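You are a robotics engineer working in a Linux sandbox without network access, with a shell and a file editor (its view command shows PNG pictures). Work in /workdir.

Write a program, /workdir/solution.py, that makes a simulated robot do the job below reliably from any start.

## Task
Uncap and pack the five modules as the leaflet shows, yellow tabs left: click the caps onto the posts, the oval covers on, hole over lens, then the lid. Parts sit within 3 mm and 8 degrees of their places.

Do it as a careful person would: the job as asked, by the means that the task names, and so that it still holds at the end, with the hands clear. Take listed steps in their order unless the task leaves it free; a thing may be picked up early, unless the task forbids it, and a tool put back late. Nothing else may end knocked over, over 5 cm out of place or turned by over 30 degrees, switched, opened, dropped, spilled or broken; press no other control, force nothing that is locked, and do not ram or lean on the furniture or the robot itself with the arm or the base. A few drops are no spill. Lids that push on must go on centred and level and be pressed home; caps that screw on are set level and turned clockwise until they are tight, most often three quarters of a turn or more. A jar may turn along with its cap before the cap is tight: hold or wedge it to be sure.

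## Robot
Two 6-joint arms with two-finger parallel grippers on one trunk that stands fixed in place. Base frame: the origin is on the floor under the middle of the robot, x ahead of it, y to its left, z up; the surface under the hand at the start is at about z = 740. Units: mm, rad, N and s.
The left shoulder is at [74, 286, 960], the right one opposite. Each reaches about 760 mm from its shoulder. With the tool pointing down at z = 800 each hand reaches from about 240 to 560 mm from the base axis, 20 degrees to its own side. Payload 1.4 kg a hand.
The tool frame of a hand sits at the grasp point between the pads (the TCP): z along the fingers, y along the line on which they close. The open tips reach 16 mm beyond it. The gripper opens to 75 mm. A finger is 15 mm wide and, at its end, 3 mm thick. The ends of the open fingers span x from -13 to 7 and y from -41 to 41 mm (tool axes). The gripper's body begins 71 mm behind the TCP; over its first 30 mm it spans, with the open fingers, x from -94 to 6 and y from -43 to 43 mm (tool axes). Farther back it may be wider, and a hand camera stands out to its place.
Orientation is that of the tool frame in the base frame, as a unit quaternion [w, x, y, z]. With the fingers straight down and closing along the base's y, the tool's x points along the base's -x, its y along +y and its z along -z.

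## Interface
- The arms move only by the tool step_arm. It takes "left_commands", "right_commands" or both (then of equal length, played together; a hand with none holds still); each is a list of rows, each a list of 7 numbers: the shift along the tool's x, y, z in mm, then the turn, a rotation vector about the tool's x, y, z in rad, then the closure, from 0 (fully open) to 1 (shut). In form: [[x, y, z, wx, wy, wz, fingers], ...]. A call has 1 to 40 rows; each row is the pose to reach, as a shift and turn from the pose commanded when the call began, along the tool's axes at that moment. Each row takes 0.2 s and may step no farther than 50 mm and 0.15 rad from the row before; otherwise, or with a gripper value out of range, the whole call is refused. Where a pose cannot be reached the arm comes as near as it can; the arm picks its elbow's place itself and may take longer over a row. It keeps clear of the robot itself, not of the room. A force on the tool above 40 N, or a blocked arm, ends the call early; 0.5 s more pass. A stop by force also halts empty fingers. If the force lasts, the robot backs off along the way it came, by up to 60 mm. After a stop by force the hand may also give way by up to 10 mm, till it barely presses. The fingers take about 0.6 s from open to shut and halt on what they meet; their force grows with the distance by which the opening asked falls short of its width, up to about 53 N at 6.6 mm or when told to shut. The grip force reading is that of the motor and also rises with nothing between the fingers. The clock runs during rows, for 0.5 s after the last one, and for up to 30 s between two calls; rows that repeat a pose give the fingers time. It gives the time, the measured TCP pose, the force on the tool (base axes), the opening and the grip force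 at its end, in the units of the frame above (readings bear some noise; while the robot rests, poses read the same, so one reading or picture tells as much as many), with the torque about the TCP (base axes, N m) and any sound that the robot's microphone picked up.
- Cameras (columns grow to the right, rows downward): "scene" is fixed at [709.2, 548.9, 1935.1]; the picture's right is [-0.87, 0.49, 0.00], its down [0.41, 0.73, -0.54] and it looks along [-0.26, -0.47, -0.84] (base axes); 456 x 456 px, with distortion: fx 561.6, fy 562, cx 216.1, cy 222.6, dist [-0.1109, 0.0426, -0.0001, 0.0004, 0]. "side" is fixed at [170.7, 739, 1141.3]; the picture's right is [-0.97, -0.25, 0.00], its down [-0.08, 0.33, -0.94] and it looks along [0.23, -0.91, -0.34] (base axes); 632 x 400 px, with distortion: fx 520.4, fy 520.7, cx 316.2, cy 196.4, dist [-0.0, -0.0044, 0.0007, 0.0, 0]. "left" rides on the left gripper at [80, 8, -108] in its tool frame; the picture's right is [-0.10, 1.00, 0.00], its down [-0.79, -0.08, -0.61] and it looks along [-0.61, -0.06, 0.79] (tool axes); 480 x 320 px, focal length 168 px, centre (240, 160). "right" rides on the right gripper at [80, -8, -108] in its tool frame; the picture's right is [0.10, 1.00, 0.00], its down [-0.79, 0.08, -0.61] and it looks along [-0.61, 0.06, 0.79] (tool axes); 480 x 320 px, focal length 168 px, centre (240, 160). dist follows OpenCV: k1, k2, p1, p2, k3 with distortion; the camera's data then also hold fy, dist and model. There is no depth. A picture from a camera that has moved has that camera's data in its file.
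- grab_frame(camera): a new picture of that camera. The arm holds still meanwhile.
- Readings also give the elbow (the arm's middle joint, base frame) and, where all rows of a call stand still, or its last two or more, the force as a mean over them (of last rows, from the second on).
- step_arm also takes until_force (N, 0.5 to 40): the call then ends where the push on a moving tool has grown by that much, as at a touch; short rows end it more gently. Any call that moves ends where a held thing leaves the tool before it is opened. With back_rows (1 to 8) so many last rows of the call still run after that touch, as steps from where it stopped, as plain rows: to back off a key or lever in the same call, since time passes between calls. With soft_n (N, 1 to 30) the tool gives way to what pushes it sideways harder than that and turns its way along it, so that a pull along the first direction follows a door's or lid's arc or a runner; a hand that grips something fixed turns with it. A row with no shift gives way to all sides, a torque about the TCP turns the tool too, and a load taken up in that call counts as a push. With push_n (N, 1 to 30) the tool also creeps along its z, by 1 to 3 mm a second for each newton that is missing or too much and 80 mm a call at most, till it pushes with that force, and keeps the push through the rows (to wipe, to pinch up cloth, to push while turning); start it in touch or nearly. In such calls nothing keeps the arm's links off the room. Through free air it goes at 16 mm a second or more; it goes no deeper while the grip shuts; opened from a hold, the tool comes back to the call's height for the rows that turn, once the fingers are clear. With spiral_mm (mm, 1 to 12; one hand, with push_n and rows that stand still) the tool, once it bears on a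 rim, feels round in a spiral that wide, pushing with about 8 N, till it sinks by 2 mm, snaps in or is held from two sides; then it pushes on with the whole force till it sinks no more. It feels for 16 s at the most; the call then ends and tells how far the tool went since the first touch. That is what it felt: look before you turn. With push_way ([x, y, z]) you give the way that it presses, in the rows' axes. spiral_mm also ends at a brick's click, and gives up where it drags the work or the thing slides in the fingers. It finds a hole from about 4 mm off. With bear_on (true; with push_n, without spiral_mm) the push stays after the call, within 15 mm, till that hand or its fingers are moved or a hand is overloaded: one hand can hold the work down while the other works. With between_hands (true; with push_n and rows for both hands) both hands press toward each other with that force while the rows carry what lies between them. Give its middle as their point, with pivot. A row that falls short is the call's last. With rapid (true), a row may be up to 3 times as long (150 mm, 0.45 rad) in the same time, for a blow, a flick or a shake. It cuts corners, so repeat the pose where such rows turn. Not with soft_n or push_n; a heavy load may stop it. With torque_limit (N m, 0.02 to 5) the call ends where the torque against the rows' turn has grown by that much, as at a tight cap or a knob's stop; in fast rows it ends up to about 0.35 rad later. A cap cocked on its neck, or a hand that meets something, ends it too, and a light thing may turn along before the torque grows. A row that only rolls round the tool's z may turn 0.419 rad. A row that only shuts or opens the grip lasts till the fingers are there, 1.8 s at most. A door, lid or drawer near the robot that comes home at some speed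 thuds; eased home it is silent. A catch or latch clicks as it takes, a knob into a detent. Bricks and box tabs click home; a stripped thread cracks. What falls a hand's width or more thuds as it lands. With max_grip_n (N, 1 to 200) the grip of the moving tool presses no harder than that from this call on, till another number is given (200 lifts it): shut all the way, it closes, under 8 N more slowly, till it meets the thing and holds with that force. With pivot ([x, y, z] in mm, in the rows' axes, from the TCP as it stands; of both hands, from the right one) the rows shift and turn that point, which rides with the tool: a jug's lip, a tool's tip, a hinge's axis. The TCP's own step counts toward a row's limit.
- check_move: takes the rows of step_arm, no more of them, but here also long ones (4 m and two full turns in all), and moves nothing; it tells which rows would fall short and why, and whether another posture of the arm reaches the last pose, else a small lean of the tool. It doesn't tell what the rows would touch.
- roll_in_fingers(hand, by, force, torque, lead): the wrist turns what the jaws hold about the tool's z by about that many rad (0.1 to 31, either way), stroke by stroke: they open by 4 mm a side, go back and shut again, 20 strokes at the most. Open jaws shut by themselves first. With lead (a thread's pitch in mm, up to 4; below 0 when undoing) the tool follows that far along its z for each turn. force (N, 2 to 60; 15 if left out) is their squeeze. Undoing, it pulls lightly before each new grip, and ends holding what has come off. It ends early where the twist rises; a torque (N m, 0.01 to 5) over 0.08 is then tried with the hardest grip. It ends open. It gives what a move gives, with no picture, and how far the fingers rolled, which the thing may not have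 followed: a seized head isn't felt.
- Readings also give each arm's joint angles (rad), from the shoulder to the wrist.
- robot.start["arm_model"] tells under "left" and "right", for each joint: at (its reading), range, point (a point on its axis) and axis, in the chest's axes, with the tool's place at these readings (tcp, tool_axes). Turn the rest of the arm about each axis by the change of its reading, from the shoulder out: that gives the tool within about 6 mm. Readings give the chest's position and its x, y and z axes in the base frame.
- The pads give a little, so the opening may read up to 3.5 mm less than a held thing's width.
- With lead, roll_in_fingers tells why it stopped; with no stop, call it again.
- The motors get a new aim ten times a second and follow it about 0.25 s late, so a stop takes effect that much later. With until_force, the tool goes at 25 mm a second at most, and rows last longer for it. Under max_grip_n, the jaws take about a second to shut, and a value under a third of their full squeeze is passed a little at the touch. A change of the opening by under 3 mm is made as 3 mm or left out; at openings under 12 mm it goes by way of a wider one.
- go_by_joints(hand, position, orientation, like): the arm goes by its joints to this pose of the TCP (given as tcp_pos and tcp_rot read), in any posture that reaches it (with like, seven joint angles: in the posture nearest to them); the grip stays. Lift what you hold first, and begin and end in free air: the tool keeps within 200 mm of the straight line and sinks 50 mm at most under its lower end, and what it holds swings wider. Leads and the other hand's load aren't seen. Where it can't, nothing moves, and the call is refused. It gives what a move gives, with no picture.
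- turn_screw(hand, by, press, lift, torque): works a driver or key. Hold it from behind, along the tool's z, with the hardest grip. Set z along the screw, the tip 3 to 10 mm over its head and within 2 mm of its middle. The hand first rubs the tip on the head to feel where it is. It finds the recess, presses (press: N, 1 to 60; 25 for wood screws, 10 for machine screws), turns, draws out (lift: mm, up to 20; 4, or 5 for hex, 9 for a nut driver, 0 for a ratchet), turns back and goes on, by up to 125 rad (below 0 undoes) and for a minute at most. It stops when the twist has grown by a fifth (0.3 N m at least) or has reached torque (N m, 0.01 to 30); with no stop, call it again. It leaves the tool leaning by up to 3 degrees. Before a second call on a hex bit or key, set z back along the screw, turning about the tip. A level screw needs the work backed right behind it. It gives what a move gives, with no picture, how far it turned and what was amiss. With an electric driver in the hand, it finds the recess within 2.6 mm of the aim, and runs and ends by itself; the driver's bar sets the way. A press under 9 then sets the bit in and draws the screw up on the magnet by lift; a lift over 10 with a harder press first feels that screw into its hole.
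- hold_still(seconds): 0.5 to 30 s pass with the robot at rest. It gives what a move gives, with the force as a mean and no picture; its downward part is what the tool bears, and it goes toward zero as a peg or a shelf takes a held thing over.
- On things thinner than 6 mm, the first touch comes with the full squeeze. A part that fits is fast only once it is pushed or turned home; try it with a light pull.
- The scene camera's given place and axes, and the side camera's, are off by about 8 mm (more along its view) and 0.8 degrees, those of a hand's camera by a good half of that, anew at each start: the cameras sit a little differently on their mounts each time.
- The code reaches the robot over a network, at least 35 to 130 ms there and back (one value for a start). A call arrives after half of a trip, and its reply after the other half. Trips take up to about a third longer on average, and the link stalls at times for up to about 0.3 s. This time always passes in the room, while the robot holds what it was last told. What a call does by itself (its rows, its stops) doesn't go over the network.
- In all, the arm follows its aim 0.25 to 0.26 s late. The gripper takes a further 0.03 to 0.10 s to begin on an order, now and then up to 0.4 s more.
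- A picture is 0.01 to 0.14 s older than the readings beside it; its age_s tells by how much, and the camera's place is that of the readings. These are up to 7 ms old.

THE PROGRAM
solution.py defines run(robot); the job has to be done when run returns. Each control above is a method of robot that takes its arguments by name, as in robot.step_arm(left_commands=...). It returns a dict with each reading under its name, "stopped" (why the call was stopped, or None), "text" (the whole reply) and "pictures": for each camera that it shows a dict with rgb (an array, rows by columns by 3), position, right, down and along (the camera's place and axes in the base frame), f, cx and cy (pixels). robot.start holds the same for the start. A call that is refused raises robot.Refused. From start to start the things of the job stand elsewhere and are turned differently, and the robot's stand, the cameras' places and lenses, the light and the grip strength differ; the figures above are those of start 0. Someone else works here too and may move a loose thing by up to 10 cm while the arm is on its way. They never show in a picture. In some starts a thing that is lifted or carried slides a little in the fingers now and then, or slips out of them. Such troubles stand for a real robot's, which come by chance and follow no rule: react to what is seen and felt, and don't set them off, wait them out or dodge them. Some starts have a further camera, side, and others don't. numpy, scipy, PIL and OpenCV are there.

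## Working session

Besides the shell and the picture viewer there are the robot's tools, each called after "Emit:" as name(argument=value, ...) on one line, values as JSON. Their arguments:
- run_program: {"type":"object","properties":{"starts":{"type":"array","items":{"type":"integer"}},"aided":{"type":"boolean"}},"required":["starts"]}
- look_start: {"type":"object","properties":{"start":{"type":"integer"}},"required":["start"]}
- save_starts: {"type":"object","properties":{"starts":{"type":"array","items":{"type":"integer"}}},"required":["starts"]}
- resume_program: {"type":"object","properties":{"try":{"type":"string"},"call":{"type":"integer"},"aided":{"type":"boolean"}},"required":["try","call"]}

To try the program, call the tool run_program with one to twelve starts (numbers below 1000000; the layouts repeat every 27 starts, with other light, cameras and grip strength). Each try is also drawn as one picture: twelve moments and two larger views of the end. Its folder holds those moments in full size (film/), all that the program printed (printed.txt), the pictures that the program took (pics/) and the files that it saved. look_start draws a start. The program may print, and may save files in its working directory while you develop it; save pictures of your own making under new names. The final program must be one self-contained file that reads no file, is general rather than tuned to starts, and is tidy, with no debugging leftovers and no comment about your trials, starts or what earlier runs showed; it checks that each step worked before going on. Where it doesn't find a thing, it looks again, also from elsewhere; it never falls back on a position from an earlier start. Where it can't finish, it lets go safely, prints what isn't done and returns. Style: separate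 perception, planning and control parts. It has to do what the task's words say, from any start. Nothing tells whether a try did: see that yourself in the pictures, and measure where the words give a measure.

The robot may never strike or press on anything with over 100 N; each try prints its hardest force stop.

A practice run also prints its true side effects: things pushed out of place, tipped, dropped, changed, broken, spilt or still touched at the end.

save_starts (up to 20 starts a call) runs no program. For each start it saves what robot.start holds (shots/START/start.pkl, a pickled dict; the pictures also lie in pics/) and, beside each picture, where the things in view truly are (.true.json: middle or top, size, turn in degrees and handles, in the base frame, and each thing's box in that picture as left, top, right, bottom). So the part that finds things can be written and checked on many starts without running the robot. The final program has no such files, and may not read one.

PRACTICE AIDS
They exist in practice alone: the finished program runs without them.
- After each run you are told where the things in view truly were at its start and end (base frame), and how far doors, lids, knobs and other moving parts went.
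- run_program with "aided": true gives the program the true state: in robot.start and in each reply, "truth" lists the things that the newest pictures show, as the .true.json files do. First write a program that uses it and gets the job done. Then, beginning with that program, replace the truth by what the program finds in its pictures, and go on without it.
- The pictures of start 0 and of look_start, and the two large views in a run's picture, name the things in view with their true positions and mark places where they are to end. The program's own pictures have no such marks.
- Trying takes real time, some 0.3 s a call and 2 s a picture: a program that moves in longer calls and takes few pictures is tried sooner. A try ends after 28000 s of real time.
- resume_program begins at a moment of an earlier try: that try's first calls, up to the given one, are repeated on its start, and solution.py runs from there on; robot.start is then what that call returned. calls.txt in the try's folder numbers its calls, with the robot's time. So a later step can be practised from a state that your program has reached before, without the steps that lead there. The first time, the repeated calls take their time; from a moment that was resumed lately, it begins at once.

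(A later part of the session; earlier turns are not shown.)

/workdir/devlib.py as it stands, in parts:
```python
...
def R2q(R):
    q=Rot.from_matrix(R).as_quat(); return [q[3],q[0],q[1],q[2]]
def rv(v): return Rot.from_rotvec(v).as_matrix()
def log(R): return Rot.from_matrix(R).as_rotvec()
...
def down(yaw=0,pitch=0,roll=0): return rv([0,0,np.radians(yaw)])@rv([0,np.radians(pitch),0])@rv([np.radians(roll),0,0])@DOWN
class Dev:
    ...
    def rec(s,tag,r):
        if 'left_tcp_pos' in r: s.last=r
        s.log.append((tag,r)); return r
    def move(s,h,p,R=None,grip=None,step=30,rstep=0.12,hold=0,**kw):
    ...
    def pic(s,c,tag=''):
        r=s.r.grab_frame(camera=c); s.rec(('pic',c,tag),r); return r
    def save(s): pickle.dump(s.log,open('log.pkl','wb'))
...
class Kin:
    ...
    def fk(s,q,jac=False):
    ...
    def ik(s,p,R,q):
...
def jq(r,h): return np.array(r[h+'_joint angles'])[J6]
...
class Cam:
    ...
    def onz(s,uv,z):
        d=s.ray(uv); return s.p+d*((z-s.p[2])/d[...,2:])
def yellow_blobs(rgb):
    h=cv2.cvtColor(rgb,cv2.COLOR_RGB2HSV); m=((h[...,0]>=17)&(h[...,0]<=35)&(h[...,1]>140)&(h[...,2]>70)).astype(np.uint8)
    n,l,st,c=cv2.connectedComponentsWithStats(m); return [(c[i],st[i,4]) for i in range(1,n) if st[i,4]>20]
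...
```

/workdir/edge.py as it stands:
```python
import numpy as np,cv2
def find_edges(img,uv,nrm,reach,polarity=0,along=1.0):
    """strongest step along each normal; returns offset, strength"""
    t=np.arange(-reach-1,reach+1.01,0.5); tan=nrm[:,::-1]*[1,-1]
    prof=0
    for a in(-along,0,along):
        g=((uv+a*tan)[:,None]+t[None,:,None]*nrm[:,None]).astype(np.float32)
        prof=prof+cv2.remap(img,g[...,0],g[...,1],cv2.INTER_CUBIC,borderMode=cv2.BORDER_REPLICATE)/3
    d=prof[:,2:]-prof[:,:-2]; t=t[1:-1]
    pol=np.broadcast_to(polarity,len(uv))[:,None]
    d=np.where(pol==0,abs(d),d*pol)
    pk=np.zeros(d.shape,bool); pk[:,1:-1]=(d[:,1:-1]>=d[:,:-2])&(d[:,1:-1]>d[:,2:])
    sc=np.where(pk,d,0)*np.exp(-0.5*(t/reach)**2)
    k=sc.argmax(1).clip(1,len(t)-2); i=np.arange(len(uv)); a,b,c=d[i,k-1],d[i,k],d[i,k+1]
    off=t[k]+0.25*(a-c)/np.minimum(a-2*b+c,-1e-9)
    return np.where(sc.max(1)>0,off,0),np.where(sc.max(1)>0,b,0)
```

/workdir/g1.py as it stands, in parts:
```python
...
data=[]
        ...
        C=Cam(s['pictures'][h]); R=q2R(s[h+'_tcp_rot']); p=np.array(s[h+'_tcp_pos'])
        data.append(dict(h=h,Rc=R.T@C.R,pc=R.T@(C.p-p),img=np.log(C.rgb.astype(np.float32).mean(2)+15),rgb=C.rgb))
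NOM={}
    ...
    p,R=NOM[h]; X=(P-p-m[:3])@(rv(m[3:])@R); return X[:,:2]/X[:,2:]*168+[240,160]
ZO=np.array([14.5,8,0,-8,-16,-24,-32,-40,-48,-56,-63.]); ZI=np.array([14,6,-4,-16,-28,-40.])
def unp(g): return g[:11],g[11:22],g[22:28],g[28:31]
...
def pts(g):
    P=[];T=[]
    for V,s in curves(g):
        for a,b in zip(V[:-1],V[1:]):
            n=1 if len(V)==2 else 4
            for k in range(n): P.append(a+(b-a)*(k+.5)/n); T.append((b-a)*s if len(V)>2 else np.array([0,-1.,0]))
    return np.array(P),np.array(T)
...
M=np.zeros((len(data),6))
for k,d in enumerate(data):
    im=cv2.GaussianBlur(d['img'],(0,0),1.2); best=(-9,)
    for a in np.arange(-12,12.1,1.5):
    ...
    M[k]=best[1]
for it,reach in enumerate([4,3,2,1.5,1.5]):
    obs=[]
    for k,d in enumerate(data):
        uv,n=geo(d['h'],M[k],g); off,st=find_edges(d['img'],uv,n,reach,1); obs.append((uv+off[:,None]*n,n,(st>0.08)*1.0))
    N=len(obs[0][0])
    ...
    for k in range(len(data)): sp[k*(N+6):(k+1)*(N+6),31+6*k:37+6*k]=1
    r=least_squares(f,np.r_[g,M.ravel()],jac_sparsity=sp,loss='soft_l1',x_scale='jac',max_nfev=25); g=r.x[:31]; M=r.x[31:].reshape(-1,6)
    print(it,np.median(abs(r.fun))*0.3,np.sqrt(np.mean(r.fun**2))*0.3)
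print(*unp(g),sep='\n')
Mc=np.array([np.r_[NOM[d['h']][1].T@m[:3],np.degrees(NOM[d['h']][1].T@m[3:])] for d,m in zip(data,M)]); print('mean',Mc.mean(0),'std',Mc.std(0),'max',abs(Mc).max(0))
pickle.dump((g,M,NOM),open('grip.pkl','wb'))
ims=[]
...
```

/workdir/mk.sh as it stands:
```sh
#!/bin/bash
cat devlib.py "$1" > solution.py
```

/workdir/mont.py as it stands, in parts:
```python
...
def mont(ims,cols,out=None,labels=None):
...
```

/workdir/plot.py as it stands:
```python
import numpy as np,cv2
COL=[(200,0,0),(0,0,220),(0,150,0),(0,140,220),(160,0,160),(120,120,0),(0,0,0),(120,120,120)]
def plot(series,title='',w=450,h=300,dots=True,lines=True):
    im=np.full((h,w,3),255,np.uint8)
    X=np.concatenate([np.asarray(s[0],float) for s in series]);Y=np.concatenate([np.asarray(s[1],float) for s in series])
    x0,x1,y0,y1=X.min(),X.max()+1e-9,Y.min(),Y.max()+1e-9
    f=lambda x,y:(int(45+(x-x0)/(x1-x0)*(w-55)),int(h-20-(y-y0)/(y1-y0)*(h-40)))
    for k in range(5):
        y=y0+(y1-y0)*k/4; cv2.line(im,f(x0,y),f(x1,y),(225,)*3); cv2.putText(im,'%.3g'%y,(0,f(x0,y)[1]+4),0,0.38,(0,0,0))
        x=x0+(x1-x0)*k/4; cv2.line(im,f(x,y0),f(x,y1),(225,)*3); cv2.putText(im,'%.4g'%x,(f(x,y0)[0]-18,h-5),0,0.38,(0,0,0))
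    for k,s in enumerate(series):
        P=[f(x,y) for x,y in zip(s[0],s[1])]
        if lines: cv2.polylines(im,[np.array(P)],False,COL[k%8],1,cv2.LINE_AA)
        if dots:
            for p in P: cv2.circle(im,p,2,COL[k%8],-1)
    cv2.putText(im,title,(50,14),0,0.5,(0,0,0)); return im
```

View /workdir/v/a.png

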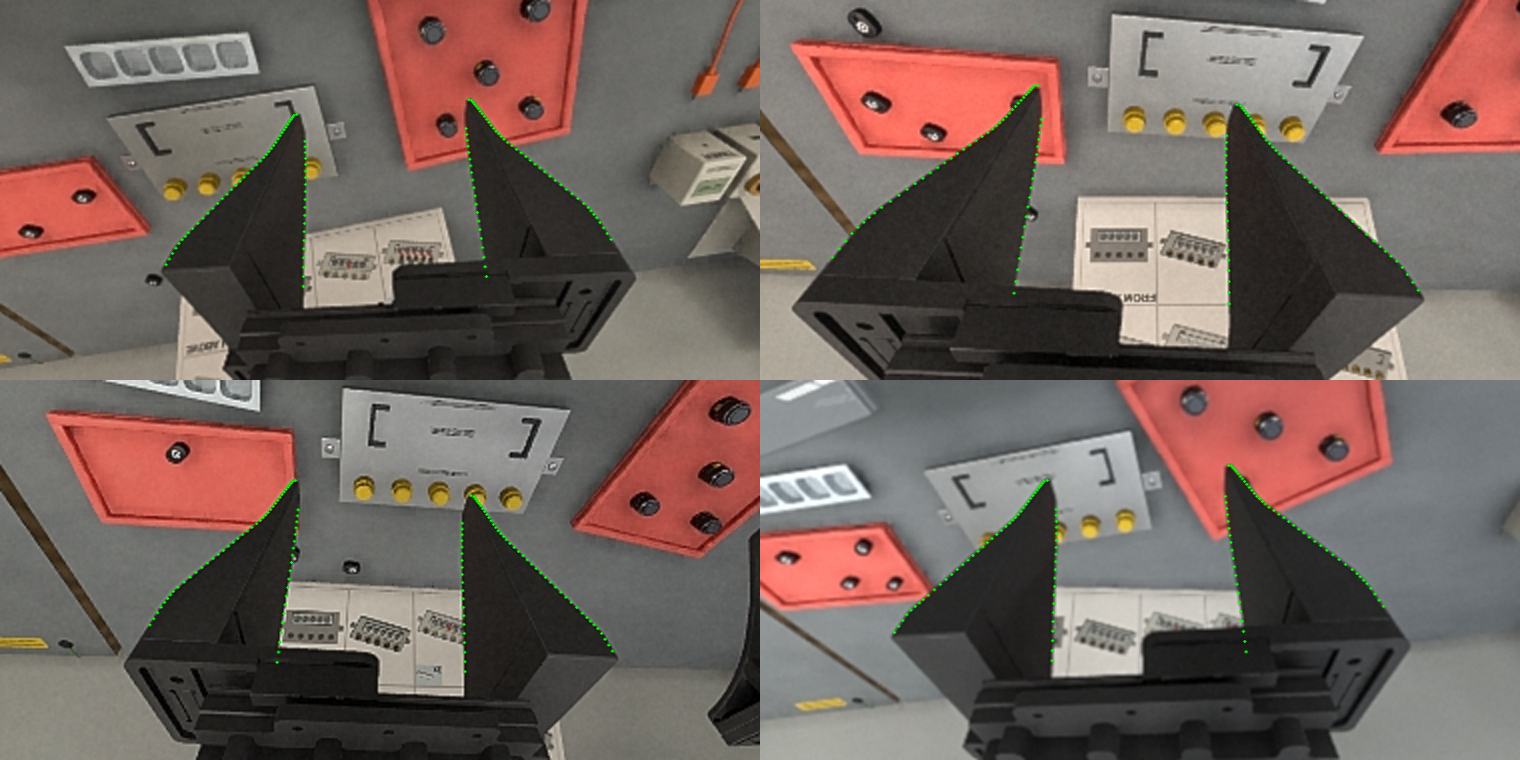

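```bash
cd /workdir; cat >> devlib.py <<'E'
def feasible(K,p,R,q,margin=0.08,elbow=0.45):
    q=K.ik(p,R,q); pp,RR=K.fk(q)
    return np.linalg.norm(pp-p)<0.3 and np.linalg.norm(log(RR@R.T))<0.003 and (q>K.rng[:,0]+margin).all() and (q<K.rng[:,1]-margin).all() and q[2]>elbow
def gbj(D,h,p,R):
    D.rec(('gbj',h,np.array(p,float),R),D.r.go_by_joints(hand=h,position=[float(x) for x in p],orientation=R2q(R))); D.cmd[h]=(np.array(p,float),R)
E
cat > e3.py <<'E'
def run(robot):
    D=Dev(robot); S=robot.start; rng=np.random.default_rng(1)
    park={'left':[280,400,950],'right':[280,-400,950]}
    for h in park: gbj(D,h,park[h],down())
    C=Cam(D.pic('scene')['pictures']['scene']); P=np.array([C.onz(u,758) for u,a in yellow_blobs(C.rgb)])
    P=P[(abs(P[:,1])<250)&(P[:,0]<620)]; c=np.median(P,0); print(len(P),c)
    try:
      for h in park:
        K=Kin(S,h); n=0
        D.move(h,[c[0]-60,c[1],880],down())
        while n<50:
            yaw=rng.uniform(-110,110) if n%3 else rng.uniform(-10,10)
            z=rng.uniform(805,870)
            d=rv([0,0,np.radians(yaw)])@np.array([rng.uniform(10,70),rng.uniform(-40,40),0])
            p=np.array([c[0]-50,c[1],z])+d; R=down(yaw,rng.uniform(-25,10),rng.uniform(-8,8))
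            if not feasible(K,p,R,K.q0): continue
            if abs(log(R@D.cmd[h][1].T)[2])>1.7: continue
            D.move(h,p,R,hold=2); D.pic(h,'plate'); n+=1
            if n%5==0:
                for s in(1,-1,1):
                    q=K.ik(p,R,jq(D.last,h))+s*np.array([15,35,25,35,30,30])*1e-3*[1,1,1,-1,1,1]
                    D.move(h,*K.fk(q),hold=2); D.pic(h,'plate')
        D.move(h,[c[0]-60,c[1],880],down()); gbj(D,h,park[h],down())
    finally: D.save()
E
./mk.sh e3.py
```

```text
(no output)
```

Emit:
run_program(starts=[17,24], aided=true)

```text
start 17: the program ran to its end; ended at 349 s after 329 calls; force stops 0; side effects: none; picture: runs/007_start17/film.png
truly, at the start (base frame, mm): blister strip middle [298.0, -242.0, 746.0], turned 85.0 degrees; sample module middle [426.0, 366.0, 758.0], turned -73.0 degrees; sample module middle [390.0, 267.0, 758.0], turned -168.0 degrees; sample module middle [350.0, 334.0, 758.0], turned 2.0 degrees; sample module middle [309.0, 401.0, 758.0], turned -128.0 degrees; sample module middle [273.0, 301.0, 758.0], turned 52.0 degrees; round transport cap middle [426.0, 366.0, 765.0], turned -73.0 degrees; oval face cover middle [429.0, -174.0, 745.0], turned 94.0 degrees; round transport cap middle [390.0, 267.0, 765.0], turned -168.0 degrees; oval face cover middle [440.0, -268.0, 753.0], turned -81.0 degrees; round transport cap middle [350.0, 334.0, 765.0], turned 2.0 degrees; oval face cover middle [593.0, -218.0, 745.0], turned -170.0 degrees; round transport cap middle [309.0, 401.0, 765.0], turned -128.0 degrees; oval face cover middle [520.0, -216.0, 745.0], turned -16.0 degrees; round transport cap middle [273.0, 301.0, 765.0], turned 52.0 degrees; oval face cover middle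 [430.0, -404.0, 753.0], turned 96.0 degrees
truly, at the end (base frame, mm): blister strip middle [298.0, -242.0, 746.0], turned 85.0 degrees; sample module middle [426.0, 366.0, 758.0], turned -73.0 degrees; sample module middle [390.0, 267.0, 758.0], turned -168.0 degrees; sample module middle [350.0, 334.0, 758.0], turned 2.0 degrees; sample module middle [309.0, 401.0, 758.0], turned -128.0 degrees; sample module middle [273.0, 301.0, 758.0], turned 52.0 degrees; round transport cap middle [426.0, 366.0, 765.0], turned -73.0 degrees; oval face cover middle [429.0, -174.0, 745.0], turned 94.0 degrees; round transport cap middle [390.0, 267.0, 765.0], turned -168.0 degrees; oval face cover middle [440.0, -268.0, 753.0], turned -81.0 degrees; round transport cap middle [350.0, 334.0, 765.0], turned 2.0 degrees; oval face cover middle [593.0, -218.0, 745.0], turned -170.0 degrees; round transport cap middle [309.0, 401.0, 765.0], turned -128.0 degrees; oval face cover middle [520.0, -216.0, 745.0], turned -16.0 degrees; round transport cap middle [273.0, 301.0, 765.0], turned 52.0 degrees; oval face cover middle [430.0, -404.0, 753.0], turned 96.0 degrees
5 [412.27  26.05 758.  ]

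start 24: the program ran to its end; ended at 360 s after 329 calls; force stops 0; side effects: none; picture: runs/007_start24/film.png
truly, at the start (base frame, mm): blister strip middle [310.0, -299.0, 746.0], turned -86.0 degrees; sample module middle [412.0, 304.0, 758.0], turned -71.0 degrees; sample module middle [379.0, 205.0, 758.0], turned -166.0 degrees; sample module middle [338.0, 271.0, 758.0], turned 4.0 degrees; sample module middle [295.0, 338.0, 758.0], turned -126.0 degrees; sample module middle [261.0, 236.0, 758.0], turned 54.0 degrees; round transport cap middle [412.0, 304.0, 765.0], turned -71.0 degrees; oval face cover middle [406.0, -262.0, 753.0], turned 169.0 degrees; round transport cap middle [379.0, 205.0, 765.0], turned -166.0 degrees; oval face cover middle [461.0, -327.0, 753.0], turned 99.0 degrees; round transport cap middle [338.0, 271.0, 765.0], turned 4.0 degrees; oval face cover middle [616.0, -304.0, 745.0], turned 54.0 degrees; round transport cap middle [295.0, 338.0, 765.0], turned -126.0 degrees; oval face cover middle [477.0, -455.0, 745.0], turned 40.0 degrees; round transport cap middle [261.0, 236.0, 765.0], turned 54.0 degrees; oval face cover middle [475.0, -400.0, 753.0], turned 17.0 degrees
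truly, at the end (base frame, mm): blister strip middle [310.0, -299.0, 746.0], turned -86.0 degrees; sample module middle [412.0, 304.0, 758.0], turned -71.0 degrees; sample module middle [379.0, 205.0, 758.0], turned -166.0 degrees; sample module middle [338.0, 271.0, 758.0], turned 4.0 degrees; sample module middle [295.0, 338.0, 758.0], turned -126.0 degrees; sample module middle [261.0, 236.0, 758.0], turned 54.0 degrees; round transport cap middle [412.0, 304.0, 765.0], turned -71.0 degrees; oval face cover middle [406.0, -262.0, 753.0], turned 169.0 degrees; round transport cap middle [379.0, 205.0, 765.0], turned -166.0 degrees; oval face cover middle [461.0, -327.0, 753.0], turned 99.0 degrees; round transport cap middle [338.0, 271.0, 765.0], turned 4.0 degrees; oval face cover middle [616.0, -304.0, 745.0], turned 54.0 degrees; round transport cap middle [295.0, 338.0, 765.0], turned -126.0 degrees; oval face cover middle [477.0, -455.0, 745.0], turned 40.0 degrees; round transport cap middle [261.0, 236.0, 765.0], turned 54.0 degrees; oval face cover middle [475.0, -400.0, 753.0], turned 17.0 degrees
2 [412.18  42.42 758.  ]
```

```bash
cd /workdir; ls runs
```

```text
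003_start7
004_start0
005_start0
005_start5
006_start0
006_start15
006_start3
006_start8
007_start17
007_start24
```

```bash
cd /workdir; cat > p1.py <<'E'
from devlib import *; from edge import *; from mont import *
from scipy.optimize import least_squares
from scipy.sparse import lil_matrix
import sys
NAMES=['zp','xn','xf','hy','bx','bhx','bhy','bw','bl','bh','r1','z1','r2','z2']
D0=np.array([8,-112,24,122,-78,19,88,4,17,5,12.5,19,10,27.])
def seg(a,b,n):
    t=(np.arange(n)+.5)/n; a=np.array(a,float);b=np.array(b,float); d=(b-a)/np.linalg.norm(b-a)
    return a+t[:,None]*(b-a),np.tile([d[1],-d[0]],(n,1))
def model(d,cam,choice=None):
    """returns P,U(outward xy normal),kind"""
    zp,xn,xf,hy,bx,bhx,bhy,bw,bl,bh,r1,z1,r2,z2=d; parts=[]
    for a,b,n in [((xn,-hy),(xf,-hy),10),((xf,-hy),(xf,hy),16),((xf,hy),(xn,hy),10),((xn,hy),(xn,-hy),16)]:
        parts.append((*seg(a,b,n),[(0,zp),(0,0.)],0))
    for s in(1,-1):
        o=bhx+bw; Y=bhy+bw; e=bhy-bl
        poly=[(-o,e),(-bhx,e),(-bhx,bhy),(bhx,bhy),(bhx,e),(o,e),(o,Y),(-o,Y)]; ns=[1,2,6,2,1,4,8,4]
        for k in range(8):
            P,U=seg(poly[k],poly[(k+1)%8],ns[k]); P=P*s+[bx,0]; parts.append((P,U*s,[(0,zp+bh),(0,zp)],1))
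    a=np.arange(24)*np.pi/12; U=np.c_[np.cos(a),np.sin(a)]
    for k in range(-2,3): parts.append((U*r1+[0,45*k],U,[(r1-r2,z2),(0,zp),(0,z1)],2))
    out=[];Us=[];kind=[];ch=[]
    for j,(P,U,rings,kd) in enumerate(parts):
        rings=np.array(rings,float)
        if choice is None:
            sup=(((P-cam[:2])*U).sum(1)[:,None]-rings[:,0])/(cam[2]-rings[:,1]); c=sup.argmax(1)
        else: c=choice[j]
        ch.append(c); out.append(np.c_[P-U*rings[c,0:1],rings[c,1]]); Us.append(U); kind.append(np.where((kd==0)&(c==1),-1,kd)+0*c)
    return np.vstack(out),np.vstack(Us),np.concatenate(kind),ch
def proj(p,R,P): X=(P-p)@R; return X[:,:2]/np.maximum(X[:,2:],1)*168+[240,160]
def geo(p,R,d):
    P,U,kind,ch=model(d,p); uv=proj(p,R,P); t=proj(p,R,P+1e-2*np.c_[-U[:,1],U[:,0],0*U[:,0]])-uv; t/=np.linalg.norm(t,axis=1)[:,None]+1e-12
    return P,uv,np.c_[-t[:,1],t[:,0]],kind,ch
def chans(rgb):
    f=rgb.astype(np.float32); return f.mean(2),(f[...,0]+f[...,1])/2-f[...,2]
def observe(v,d,reach):
    P,uv,n,kind,ch=geo(v['p'],v['R'],d); off=np.zeros(len(P)); w=np.zeros(len(P))
    for kd,img,pol,thr in((0,v['g'],-1,6),(1,v['g'],1,12),(2,v['y'],-1,8)):
        m=kind==kd; o,s=find_edges(img,uv[m],n[m],reach,pol); off[m]=o; w[m]=s>thr
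    ok=(uv[:,0]>3)&(uv[:,0]<476)&(uv[:,1]>3)&(uv[:,1]<316); ij=uv.round().astype(int)
    w*=ok; w[ok]*=~v['mask'][ij[ok,1],ij[ok,0]]
    return dict(P=P,uv=uv+off[:,None]*n,n=n,w=w,ch=ch,kind=kind)
def refine(v,d,reaches):
    for reach in reaches:
        o=observe(v,d,reach); p,R=v['p'],v['R']
        f=lambda x:np.r_[((proj(p+x[:3],rv(x[3:])@R,o['P'])-o['uv'])*o['n']).sum(1)*o['w'],x/[10,10,10,.05,.05,.05]]
        r=least_squares(f,np.zeros(6),loss='cauchy',f_scale=max(.4,reach/4),x_scale=[1,1,1,.005,.005,.005],max_nfev=10); v['p']=p+r.x[:3]; v['R']=rv(r.x[3:])@R
    v['inl']=((abs(r.fun[:-6])<.7)*o['w']).sum(); return v
if __name__=='__main__':
  V=[]
  for run,c in(('007_start17',(412,26)),('007_start24',(412,-24))):
    L=pickle.load(open(f'runs/{run}/log.pkl','rb')); S=L[0][1]
    for h in('left','right'):
        pics=[(L[i-1],r['pictures'][h],r.get('truth')) for i,(t,r) in enumerate(L) if t[0]=='pic' and t[1]==h]
        med=np.percentile([p[1]['rgb'].max(2) for p in pics],80,axis=0); mask=cv2.dilate((med<75).astype(np.uint8),np.ones((7,7)))>0
        for (mt,mr),pic,tr in pics:
            C=Cam(pic); g,y=chans(C.rgb); v=dict(run=run,h=h,p=C.p-[*c,740],R=C.R,p0=C.p.copy(),R0=C.R,g=g,y=y,mask=mask,rgb=C.rgb,q=jq(mr,h),mr={k:x for k,x in mr.items() if k!='truth'},cmd=mt,truth=tr,c=c)
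            # coarse: rotate the camera for best edge score
            P,uv,n,kind,_=geo(v['p'],v['R'],D0); gs=cv2.GaussianBlur(np.log(g+15),(0,0),1.5); ys=cv2.GaussianBlur(y/(g+15),(0,0),2); cand=[]
            for roll in np.radians(np.arange(-6,6.1,2)):
              for sc in(.92,1,1.08):
                A=sc*np.array([[np.cos(roll),-np.sin(roll)],[np.sin(roll),np.cos(roll)]]); u=(uv-[240,160])@A.T+[240,160]
                sh=np.stack(np.meshgrid(np.arange(-24,25,2.),np.arange(-24,25,2.)),-1).reshape(-1,1,2)
                def sm(im,x): x=x.astype(np.float32); return cv2.remap(im,x[...,0],x[...,1],cv2.INTER_LINEAR,borderMode=cv2.BORDER_REPLICATE)
                m1=kind==1;m2=kind==2; U=u[None]+sh
                s=np.clip(sm(gs,U[:,m1]+2*n[m1])-sm(gs,U[:,m1]-1.5*n[m1]),-.5,.5).sum(1)+np.clip(sm(ys,U[:,m2]-2.5*n[m2])-sm(ys,U[:,m2]+2.5*n[m2]),-.5,.5).sum(1)
                k=s.argmax(); cand.append((s[k],U[k]))
            U=max(cand,key=lambda a:a[0])[1]; vis=(abs(uv-[240,160])<[240,160]).all(1)
            p,R=v['p'],v['R']; r=least_squares(lambda x:np.r_[(proj(p+x[:3],rv(x[3:])@R,P)-U)[vis].ravel()/10,x/[10,10,10,.05,.05,.05]],np.zeros(6)); v['p']=p+r.x[:3]; v['R']=rv(r.x[3:])@R
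            V.append(refine(v,D0,[7,5,3,2]))
  print(np.percentile([v['inl'] for v in V],[5,25,50,75,95]))
  d=D0.copy()
  for it,reach in enumerate([4,3,2,2]):
    W=[v for v in V if v['inl']>np.median([u['inl'] for u in V])][::3]; obs=[observe(v,d,reach) for v in W]; N=len(obs[0]['P']); nd=len(d)
    def f(x):
        return np.concatenate([((proj(v['p']+m[:3],rv(m[3:])@v['R'],model(x[:nd],v['p'],o['ch'])[0])-o['uv'])*o['n']).sum(1)*o['w'] for v,o,m in zip(W,obs,x[nd:].reshape(-1,6))]+[(x[:nd]-D0)/np.r_[.001,np.full(nd-1,10)]])
    sp=lil_matrix((len(W)*N+nd,nd+6*len(W))); sp[:,:nd]=1
    for k in range(len(W)): sp[k*N:(k+1)*N,nd+6*k:nd+6+6*k]=1
    r=least_squares(f,np.r_[d,np.zeros(6*len(W))],jac_sparsity=sp,loss='cauchy',f_scale=.5,x_scale='jac',max_nfev=12); d=r.x[:nd]
    for v in V: refine(v,d,[4,2,2])
    print(dict(zip(NAMES,d.round(2).tolist())),np.percentile([v['inl'] for v in V],[5,25,50,75,95]),np.median(abs(r.fun[r.fun!=0])),flush=True)
  pickle.dump((d,[{k:x for k,x in v.items() if k not in'gy'} for v in V]),open('plate.pkl','wb'))
  ims=[]
  for v in V[3::80]:
    im=cv2.resize(v['rgb'][0:220,50:430,::-1],None,fx=2,fy=2,interpolation=cv2.INTER_CUBIC); P,uv,n,kind,_=geo(v['p'],v['R'],d)
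    for u in uv[kind>=0]: cv2.circle(im,tuple(((u-[50,0]+.5)*2*16-8).clip(-1e5,1e5).astype(int)),14,(255,0,255),-1,cv2.LINE_AA,4)
    ims.append(im)
  mont(ims,2,'v/a.png')
E
time python3 p1.py
```

```text
[ 67.95  80.    93.   104.25 116.  ]
{'zp': 8.0, 'xn': -112.3, 'xf': 24.55, 'hy': 121.97, 'bx': -77.92, 'bhx': 18.88, 'bhy': 87.97, 'bw': 4.01, 'bl': 14.91, 'bh': 5.15, 'r1': 12.23, 'z1': 18.0, 'r2': 9.62, 'z2': 26.46} [ 80.95 101.   113.   125.   138.  ] 0.4562949578098581
{'zp': 8.0, 'xn': -112.44, 'xf': 25.41, 'hy': 121.76, 'bx': -77.43, 'bhx': 18.53, 'bhy': 87.61, 'bw': 4.19, 'bl': 14.54, 'bh': 5.5, 'r1': 11.82, 'z1': 18.67, 'r2': 9.23, 'z2': 26.41} [ 85.8  121.   132.   143.   158.05] 0.3435821821793487
{'zp': 8.0, 'xn': -112.09, 'xf': 25.65, 'hy': 121.42, 'bx': -77.07, 'bhx': 18.44, 'bhy': 87.42, 'bw': 4.21, 'bl': 14.48, 'bh': 5.46, 'r1': 11.54, 'z1': 19.25, 'r2': 9.09, 'z2': 26.5} [ 85.95 126.   138.   149.   163.05] 0.29035536354746827
{'zp': 8.0, 'xn': -111.67, 'xf': 25.8, 'hy': 121.17, 'bx': -76.71, 'bhx': 18.4, 'bhy': 87.2, 'bw': 4.22, 'bl': 14.46, 'bh': 5.4, 'r1': 11.33, 'z1': 19.76, 'r2': 9.07, 'z2': 26.54} [ 87.95 125.   142.   154.25 169.05] 0.2676889268418791
real	3m11.894s
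user	3m11.676s
sys	0m1.471s
```

View /workdir/v/a.png

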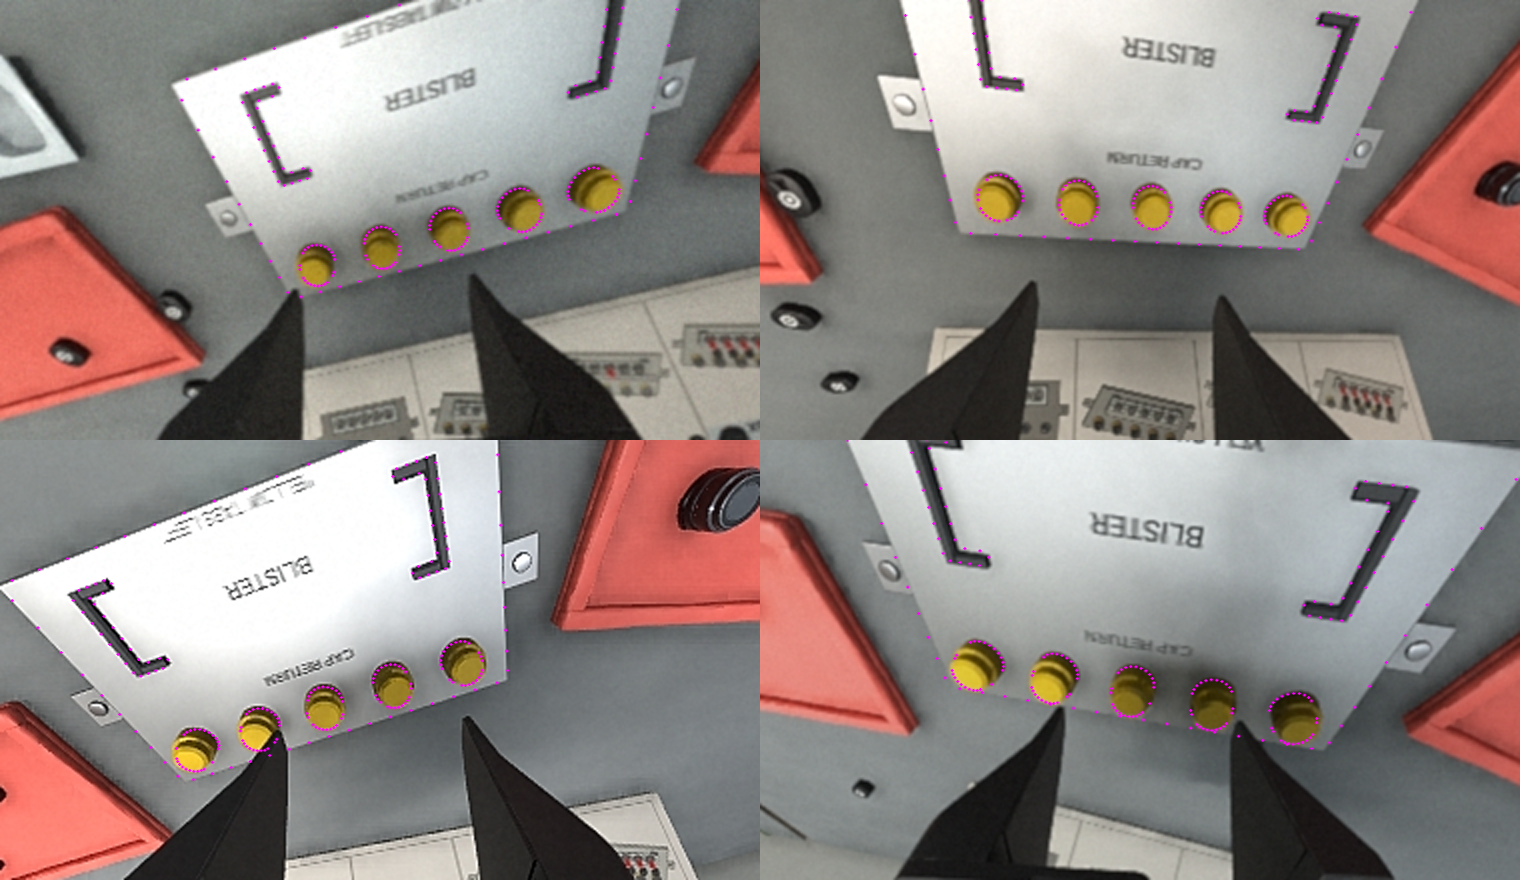

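```bash
cd /workdir; cat > ba.py <<'E'
import numpy as np
def ba_step(res,d,n,m,dprior,d0,mprior=None,c=0.5,eps_m=None):
    """res(k,d,x)->residuals of view k. One IRLS GN step with Schur. returns d, X(n,m), std of d"""
    nd=len(d); H=np.diag(1/np.asarray(dprior,float)**2); b=-H@(d-d0); keep=[]
    eps_m=np.full(m,1e-4) if eps_m is None else eps_m
    for k in range(n):
        x=np.zeros(m); r=res(k,d,x); w=1/(1+(r/c)**2)/0.3**2
        A=np.array([(res(k,d+1e-4*e,x)-r)/1e-4 for e in np.eye(nd)]).T; B=np.array([(res(k,d,s*e)-r)/s for e,s in zip(np.eye(m),eps_m)]).T
        BB=B.T@(B*w[:,None])+np.diag(1/np.asarray(mprior,float)**2); AB=A.T@(B*w[:,None]); Br=-B.T@(w*r); BBi=np.linalg.inv(BB)
        H+=A.T@(A*w[:,None])-AB@BBi@AB.T; b+=-A.T@(w*r)-AB@BBi@Br; keep.append((BBi,AB,Br))
    dd=np.linalg.solve(H,b)
    return d+dd,np.array([BBi@(Br-AB.T@dd) for BBi,AB,Br in keep]),np.sqrt(np.diag(np.linalg.inv(H)))
E
sed -i 's/return f.mean(2),(f\[...,0\]+f\[...,1\])\/2-f\[...,2\]/return f.mean(2),-f[...,2]/' p1.py
cat > p2.py <<'E'
from p1 import *; from ba import *; import p1
d,V=pickle.load(open('plate.pkl','rb'))
for v in V: v['g'],v['y']=chans(v['rgb'])
W=[v for v in V if v['inl']>120][::2]; print(len(W))
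INT=np.array([168,240,160,0.])
def pr(p,R,P,I):
    X=(P-p)@R; x=X[:,:2]/np.maximum(X[:,2:],1); return x*(1+I[3]*(x**2).sum(1,keepdims=True))*I[0]+I[1:3]
for free in (1,0):
  I=INT.copy() if free else np.array([168,239.5,159.5,0.])
  for it,reach in enumerate([3,2,2,2,1.5,1.5]):
    p1.proj=lambda p,R,P:pr(p,R,P,I)
    obs=[observe(v,d,reach) for v in W]
    def res(k,x,m):
        v,o=W[k],obs[k]; return ((pr(v['p']+m[:3],rv(m[3:])@v['R'],model(x[:14],v['p'],o['ch'])[0],x[14:])-o['uv'])*o['n']).sum(1)*o['w']
    x0=np.r_[D0,I]; x,X,sd=ba_step(res,np.r_[d,I],len(W),6,np.r_[1e-3,np.full(13,10),np.array([5,5,5,.1])*(1 if free else 1e-4)],x0,[100]*3+[1]*3,c=.4,eps_m=[1e-3]*3+[1e-5]*3)
    d=x[:14]; I=x[14:]
    for v,m in zip(W,X): v['p']=v['p']+m[:3]; v['R']=rv(m[3:])@v['R']
  r=np.concatenate([res(k,x,np.zeros(6)) for k in range(len(W))])
  print(dict(zip(NAMES,d.round(2).tolist())),I.round(4).tolist(),sd.round(2),np.median(abs(r[r!=0])),flush=True)
for v in V: refine(v,d,[4,2,1.5,1.5])
print(np.percentile([v['inl'] for v in V],[5,25,50,75,95]))
pickle.dump((d,[{k:x for k,x in v.items() if k not in('g','y')} for v in V]),open('plate2.pkl','wb'))
E
time python3 p2.py
```

```text
133
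{'zp': 8.0, 'xn': -108.95, 'xf': 26.63, 'hy': 118.63, 'bx': -74.98, 'bhx': 17.86, 'bhy': 85.22, 'bw': 4.44, 'bl': 14.03, 'bh': 4.64, 'r1': 12.16, 'z1': 17.66, 'r2': 10.2, 'z2': 23.95} [167.2558, 239.6113, 159.3648, -0.001] [0.   0.02 0.02 0.02 0.01 0.01 0.02 0.01 0.02 0.03 0.01 0.07 0.02 0.03 0.12 0.03 0.11 0.  ] 0.13071268663629676
{'zp': 8.0, 'xn': -108.96, 'xf': 26.64, 'hy': 118.62, 'bx': -75.0, 'bhx': 17.87, 'bhy': 85.25, 'bw': 4.45, 'bl': 14.03, 'bh': 4.62, 'r1': 12.15, 'z1': 17.75, 'r2': 10.23, 'z2': 23.92} [167.9999, 239.5001, 159.5001, 0.0] [0.   0.02 0.02 0.02 0.01 0.01 0.01 0.01 0.02 0.03 0.01 0.07 0.02 0.03 0.   0.   0.   0.  ] 0.12998928787650504
[107. 151. 174. 190. 206.]
real	1m14.978s
user	1m12.355s
sys	0m1.142s
```

```bash
cd /workdir
cat > k1.py <<'E'
from devlib import *
from scipy.optimize import least_squares
from plot import *; from mont import *
d,V=pickle.load(open('plate2.pkl','rb')); g,M,NOM=pickle.load(open('grip.pkl','rb'))
def grav(K,q):
    # torque proxies: horizontal lever of hand and of the forearm about each joint
    p,R,J=K.fk(q,True); com=p+R@[-44,0,-130]; Jc=J[:3]+np.cross(J[3:].T,com-p).T
    return -Jc[2]/300
for run in('007_start17','007_start24'):
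  L=pickle.load(open(f'runs/{run}/log.pkl','rb')); S=L[0][1]
  for h in('left','right'):
    K=Kin(S,h); W=[v for v in V if v['run']==run and v['h']==h]
    pm,Rm=NOM[h]; prev=None
    for v in W:
        Rt=v['R0']@Rm.T; v['qq']=K.ik(v['p0']-Rt@pm,Rt,v['q']); v['qc']=K.ik(v['cmd'][2],v['cmd'][3],v['q']); v['gr']=grav(K,v['qq'])
        v['dir']=np.clip((v['qc']-v['qq'])/0.008,-1,1)
    W=[v for v in W if v['inl']>130]
    print(run,h,len(W),'raw err pos',np.mean([v['p']+[*v['c'],740]-v['p0'] for v in W],0),np.std([v['p']-v['p0'] for v in W],0),'rot',np.degrees(np.mean([log(v['R']@v['R0'].T) for v in W],0)),np.degrees(np.std([log(v['R']@v['R0'].T) for v in W],0)))
    def res(x):
        out=[]
        for v in W:
            dq=x[:6]+x[16:22]*v['gr']+x[22:28]*v['dir']
            p,R=K.fk(v['qq']+dq); Rc=R@rv(x[9:12])@Rm; pc=p+R@(pm+x[6:9])
            Rp=rv([0,0,x[15]]); pt=Rp@v['p']+[*v['c'],740]+x[12:15]; Rt=Rp@v['R']
            a=np.array([0,0,135.]); out.append(np.r_[(pt+Rt@a)-(pc+Rc@a),np.degrees(log(Rt@Rc.T))])
        return np.array(out)
    for name,pg,pb in(('offsets',1e-6,1e-6),('+grav',.05,1e-6),('+backlash',.05,.02)):
        pri=np.r_[np.full(6,.05),6,6,6,.01,.01,.01,10,10,.5,.005,np.full(6,pg),np.full(6,pb)]
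        r=least_squares(lambda x:np.r_[(res(x*pri)/[.3,.3,.3,.15,.15,.15]).ravel(),x],np.zeros(28),loss='soft_l1',max_nfev=8); x=r.x*pri; E=res(x)
        print('  ',name,'mad',1.48*np.median(abs(E),0),'off',(1e3*x[:6]).round(),'mount',x[6:9].round(1),(1e3*x[9:12]).round(),'pl',x[12:15].round(1),'gr',(1e3*x[16:22]).round(),'bl',(1e3*x[22:]).round(1))
    print('   fingers',M[2*int(run[9:])+(h=='right')][:3])
E
time python3 k1.py
```

```text
007_start17 left 78 raw err pos [-10.67  -3.34  -0.98] [1.54 2.19 0.76] rot [-0.09 -0.07 -0.8 ] [0.26 0.24 0.19]
   offsets mad [0.88 1.09 0.62 0.17 0.18 0.25] off [  7.  -0.  13. -17.  -3.  -8.] mount [ 3.4 -0.8 -2.9] [-2.  1.  1.] pl [5.2 1.9 0. ] gr [0. 0. 0. 0. 0. 0.] bl [-0. -0.  0. -0. -0. -0.]
   +grav mad [1.27 1.16 0.68 0.22 0.26 0.25] off [ 11.  -4.   6. -13.  -2.  -4.] mount [ 3.4 -0.5 -1.8] [-1.  0.  0.] pl [3.7 0.9 0. ] gr [0. 2. 6. 6. 2. 0.] bl [-0. -0.  0. -0. -0. -0.]
   +backlash mad [0.57 0.42 0.31 0.18 0.17 0.1 ] off [  8.  -5.   3. -16.  -2.  -6.] mount [ 2.9 -0.9 -3.2] [-1. -1.  1.] pl [5.5 1.1 0. ] gr [ 0.  6.  9. 10.  3.  0.] bl [-3.6 -1.7 -0.6 -1.4 -2.5 -1.3]
   fingers [ 0.26  0.57 -0.33]
007_start17 right 80 raw err pos [-3.68 -5.06 -7.03] [5.33 4.02 1.84] rot [-0.62  2.1  -2.43] [0.48 0.59 0.21]
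   offsets mad [3.26 1.8  1.33 0.52 0.36 0.33] off [-14.  12.  15.   8. -12.  26.] mount [0.9 0.9 0.3] [-1. -0.  1.] pl [2.1 1.7 0. ] gr [ 0.  0.  0. -0. -0.  0.] bl [-0. -0.  0. -0. -0.  0.]
   +grav mad [2.26 1.59 1.28 0.51 0.3  1.  ] off [-11.   6.  12.   8. -12.  22.] mount [1.3 3.3 0.6] [-2. -1. -0.] pl [2.1 3.4 0. ] gr [ 0.  1. 10.  0. -0.  0.] bl [-0. -0.  0. -0.  0. -0.]
   +backlash mad [2.04 0.72 0.43 0.56 0.32 0.91] off [-11.   6.  11.   8. -11.  23.] mount [1.  3.4 0.5] [-2. -1. -0.] pl [2.3 3.8 0. ] gr [ 0.  2.  9.  0. -0.  0.] bl [-3.1 -2.  -0.5 -1.2 -0.6 -0.2]
   fingers [0.15 1.65 8.08]
007_start24 left 62 raw err pos [-1.86  3.48 -7.16] [4.99 3.99 1.76] rot [ 2.04  0.94 -2.49] [0.55 0.42 0.23]
   offsets mad [1.53 1.24 1.18 0.26 0.29 0.97] off [ 14.  16.   7.   7.  15. -42.] mount [-1.   3.2  1.1] [-1.  1.  1.] pl [-2.4  1.2  0. ] gr [-0.  0.  0. -0. -0.  0.] bl [-0. -0.  0. -0.  0. -0.]
   +grav mad [1.11 1.37 0.9  0.19 0.26 0.24] off [  7.  17.  17.   6.  17. -40.] mount [-1.7  5.2  4.3] [-0.  5. -0.] pl [-2.   7.1  0. ] gr [ -0. -14.  11.   5.   0.  -0.] bl [-0. -0.  0. -0.  0. -0.]
   +backlash mad [0.7  0.91 0.52 0.28 0.28 0.49] off [ 10.  11.   6.   8.  14. -30.] mount [-1.7  3.5  1.6] [-1.  1. -0.] pl [-1.3  2.5  0. ] gr [ 0.  2.  5. -0. -0. -0.] bl [-4.6 -2.3 -0.4 -1.  -1.4 -0.2]
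   fingers [-3.77  3.    5.49]
007_start24 right 68 raw err pos [  1.51 -16.     2.03] [5.51 3.06 6.02] rot [-6.11  1.27  2.48] [0.85 0.94 0.43]
   offsets mad [1.   1.92 2.06 0.28 0.35 0.33] off [ -3.   4.  13.  66.  59. -44.] mount [ 0.7 -3.3 -3.4] [ 3.  0. -1.] pl [-7.3 -1.7 -0. ] gr [ 0.  0.  0.  0. -0.  0.] bl [-0. -0. -0. -0. -0. -0.]
   +grav mad [1.28 2.36 1.94 0.22 0.35 0.19] off [ -1.   0.   9.  68.  59. -45.] mount [-0.6 -2.7 -2.3] [ 3.  0. -1.] pl [-7.  -1.4 -0. ] gr [-0. -0.  7. -1. -0.  0.] bl [-0. -0.  0. -0. -0. -0.]
   +backlash mad [1.42 1.72 0.73 1.27 0.58 2.94] off [  4.  -2.   7.  58.  51. -76.] mount [-1.3 -3.3 -2.1] [ 3.  0. -2.] pl [-7.3  1.4 -0. ] gr [-0.  1.  7. -0. -0.  0.] bl [-5.6 -2.1  0.5 -4.2 -4.3 -1.2]
   fingers [-2.39 -4.54 -2.78]
real	0m49.641s
user	0m54.679s
sys	0m0.419s
```

```bash
cd /workdir; cat >> ba.py <<'E'
def gn(f,n,iters=6,c=2.0,nprior=None,x=None):
    x=np.zeros(n) if x is None else x.copy()
    for it in range(iters):
        r=f(x); J=np.array([(f(x+1e-4*e)-r)/1e-4 for e in np.eye(n)]).T
        w=1/(1+(r/(c*max(1,4**(2-it))))**2); H=J.T@(J*w[:,None])+np.eye(n); x=x-np.linalg.solve(H,J.T@(w*r)+x)
    return x,np.sqrt(np.diag(np.linalg.inv(H)))
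E
python3 - <<'E'
s=open('/workdir/k1.py').read()
s=s.replace("from plot","from ba import *\nfrom plot")
s=s.replace("r=least_squares(lambda x:np.r_[(res(x*pri)/[.3,.3,.3,.15,.15,.15]).ravel(),x],np.zeros(28),loss='soft_l1',max_nfev=8); x=r.x*pri; E=res(x)","x,sd=gn(lambda x:(res(x*pri)/[.3,.3,.3,.15,.15,.15]).ravel(),28,5); x=x*pri; E=res(x)")
s=s.replace(",('+grav',.05,1e-6)","")
s=s.replace("    print('   fingers'","    ims.append(plot([(np.arange(len(E)),E[:,j]) for j in range(3)],run+h,700,250))\n    print('   fingers'").replace("for run in","ims=[]\nfor run in")+"mont(ims,2,'v/a.png')\n"
open('/workdir/k1.py','w').write(s)
E
time python3 k1.py
```

```text
007_start17 left 78 raw err pos [-10.67  -3.34  -0.98] [1.54 2.19 0.76] rot [-0.09 -0.07 -0.8 ] [0.26 0.24 0.19]
   offsets mad [0.87 1.1  0.65 0.16 0.15 0.24] off [ -1.   1.  16. -21.  -2. -17.] mount [ 3.2 -1.4 -3.9] [-1.  2.  1.] pl [ 7.4  4.1 -0.1] gr [0. 0. 0. 0. 0. 0.] bl [-0. -0.  0. -0.  0. -0.]
   +backlash mad [0.4  0.33 0.31 0.13 0.12 0.09] off [ -4.  -4.   3. -14.  -3. -18.] mount [ 2.7 -1.5 -3.7] [-0. -1.  1.] pl [9.6 4.4 1. ] gr [ 0.  6.  2. 36. 61.  0.] bl [-4.  -1.6 -0.6 -1.3 -1.7 -1.3]
   fingers [ 0.26  0.57 -0.33]
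007_start17 right 80 raw err pos [-3.68 -5.06 -7.03] [5.33 4.02 1.84] rot [-0.62  2.1  -2.43] [0.48 0.59 0.21]
   offsets mad [0.87 1.21 1.02 0.21 0.18 0.23] off [ -3.   2.  13.  33. -15.  42.] mount [2.8 4.2 6. ] [ -9. -14.   0.] pl [-3.5  7.3  0.6] gr [ 0. -0.  0.  0.  0. -0.] bl [-0. -0.  0. -0.  0. -0.]
   +backlash mad [0.42 0.46 0.23 0.12 0.11 0.08] off [ -3.  16.  -3.  40. -15.  43.] mount [2.3 3.8 5.7] [ -8. -15.   0.] pl [-1.3  8.7  0.6] gr [ 0. -0. -7. 48. 24. -0.] bl [-3.7 -1.9 -0.6 -1.7 -2.4 -1.1]
   fingers [0.15 1.65 8.08]
007_start24 left 62 raw err pos [-1.86  3.48 -7.16] [4.99 3.99 1.76] rot [ 2.04  0.94 -2.49] [0.55 0.42 0.23]
   offsets mad [0.96 1.38 1.03 0.14 0.22 0.24] off [ -4.  -3.  25.   7.  20. -51.] mount [-1.7  3.7  3.4] [4. 7. 1.] pl [ 0.5 10.   1.1] gr [ 0. -0.  0.  0.  0. -0.] bl [-0. -0.  0. -0. -0. -0.]
   +backlash mad [0.49 0.42 0.27 0.15 0.21 0.07] off [ -0.   0. -11.  19.  19. -47.] mount [-2.3  3.7  6.2] [2. 4. 1.] pl [2.  7.7 0.8] gr [ 0.  1. 22. 39. 83. -0.] bl [-4.5 -2.  -0.4 -1.4 -2.1 -1.3]
   fingers [-3.77  3.    5.49]
007_start24 right 68 raw err pos [  1.51 -16.     2.03] [5.51 3.06 6.02] rot [-6.11  1.27  2.48] [0.85 0.94 0.43]
   offsets mad [1.14 1.73 1.72 0.12 0.3  0.19] off [  2.  12.  -2.  84.  61. -43.] mount [ 1.5 -4.5 -3.2] [-3. -5. -0.] pl [-9.4 -2.4  0.1] gr [ 0. -0.  0.  0.  0. -0.] bl [-0. -0.  0. -0. -0.  0.]
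   +backlash mad [0.66 0.71 0.56 0.14 0.17 0.11] off [  6.  30. -40.  93.  60. -39.] mount [ 0.2 -4.8 -4.3] [-2. -6.  0.] pl [-7.2  0.9  0.1] gr [ 0.  1. 10. 25. -2. -0.] bl [-4.3 -2.8 -0.2 -2.5 -1.4 -0.7]
   fingers [-2.39 -4.54 -2.78]
real	0m19.865s
user	0m19.627s
sys	0m0.411s
```

```bash
cd /workdir
python3 - <<'E'
s=open('/workdir/g1.py').read()
s=s.replace("ZO=np.array([14.5,8,0,-8,-16,-24,-32,-40,-48,-56,-63.]); ZI=np.array([14,6,-4,-16,-28,-40.])","ZO=np.array([14.5,8,0,-8,-14,-20,-26,-32,-37,-42,-46.]); ZI=np.array([14,8,0,-8,-18,-28.])")
s=s.replace("np.log(C.rgb.astype(np.float32).mean(2)+15)","C.rgb.astype(np.float32).max(2)").replace("im=cv2.GaussianBlur(d['img'],(0,0),1.2)","im=cv2.GaussianBlur(np.log(d['img']+15),(0,0),1.2)").replace("(st>0.08)","(st>8)").replace("168+[240,160]","168+[239.5,159.5]")
s=s.replace("    r=least_squares(f,np.r_[g,M.ravel()],jac_sparsity=sp,loss='soft_l1',x_scale='jac',max_nfev=25); g=r.x[:31]; M=r.x[31:].reshape(-1,6)\n    print(it,np.median(abs(r.fun))*0.3,np.sqrt(np.mean(r.fun**2))*0.3)",
"""    from ba import ba_step
    for _ in range(3):
        def res(k,gg,m): return np.r_[((proj(data[k]['h'],M[k]+m,pts(gg)[0])-obs[k][0])*obs[k][1]).sum(1)*obs[k][2],0.3*(M[k]+m)/[6,6,6,.006,.006,.006]]
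        g,X,sd=ba_step(res,g,len(data),6,np.r_[np.full(11,20),np.full(11,.01),np.full(9,20)],g0,[100]*3+[1]*3,eps_m=[1e-3]*3+[1e-5]*3); M+=X
    e=np.concatenate([res(k,g,np.zeros(6)) for k in range(len(data))]); print(it,np.median(abs(e)),e.std())""")
s=s.replace("for it,reach in enumerate([4,3,2,1.5,1.5])","for it,reach in enumerate([4,3,2,1.5])")
s=s.replace("pickle.dump((g,M","print(M[34],M[35],M[48],M[49],sep='\\n')\npickle.dump((g,M")
open('/workdir/g2.py','w').write(s)
E
time python3 g2.py | tail -14
```

```text
 [  6.5   57.92 -68.69]]
0 0.09964741179929781 0.3254429655327247
1 0.07013880519059609 0.21695373424424083
2 0.0657581178000666 0.1707811439990326
3 0.06545079776010067 0.1586176131109884
[ 1.73  3.03  4.44  5.78  7.34  9.98 12.44 14.97 17.07 19.16 20.82]
[6.5 6.5 6.5 6.5 6.5 6.5 6.5 6.5 6.5 6.5 6.5]
[ -7.66 -13.14 -19.75 -24.71 -31.18 -37.49]
[0. 0. 0.]
mean [-0.92 -0.06  1.4   0.17  0.03  0.02] std [2.83 2.34 5.18 0.3  0.25 0.29] max [ 7.68  5.12 14.02  0.85  0.67  0.6 ]
[ 0.66 -1.78 -0.7  -0.    0.01 -0.  ]
[ 0.66  4.19  8.06 -0.01 -0.01  0.  ]
[-3.33  3.44  5.97  0.    0.01 -0.  ]
[-2.3  -5.04 -2.79 -0.    0.   -0.  ]
real	0m51.429s
user	0m51.335s
sys	0m0.125s
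```

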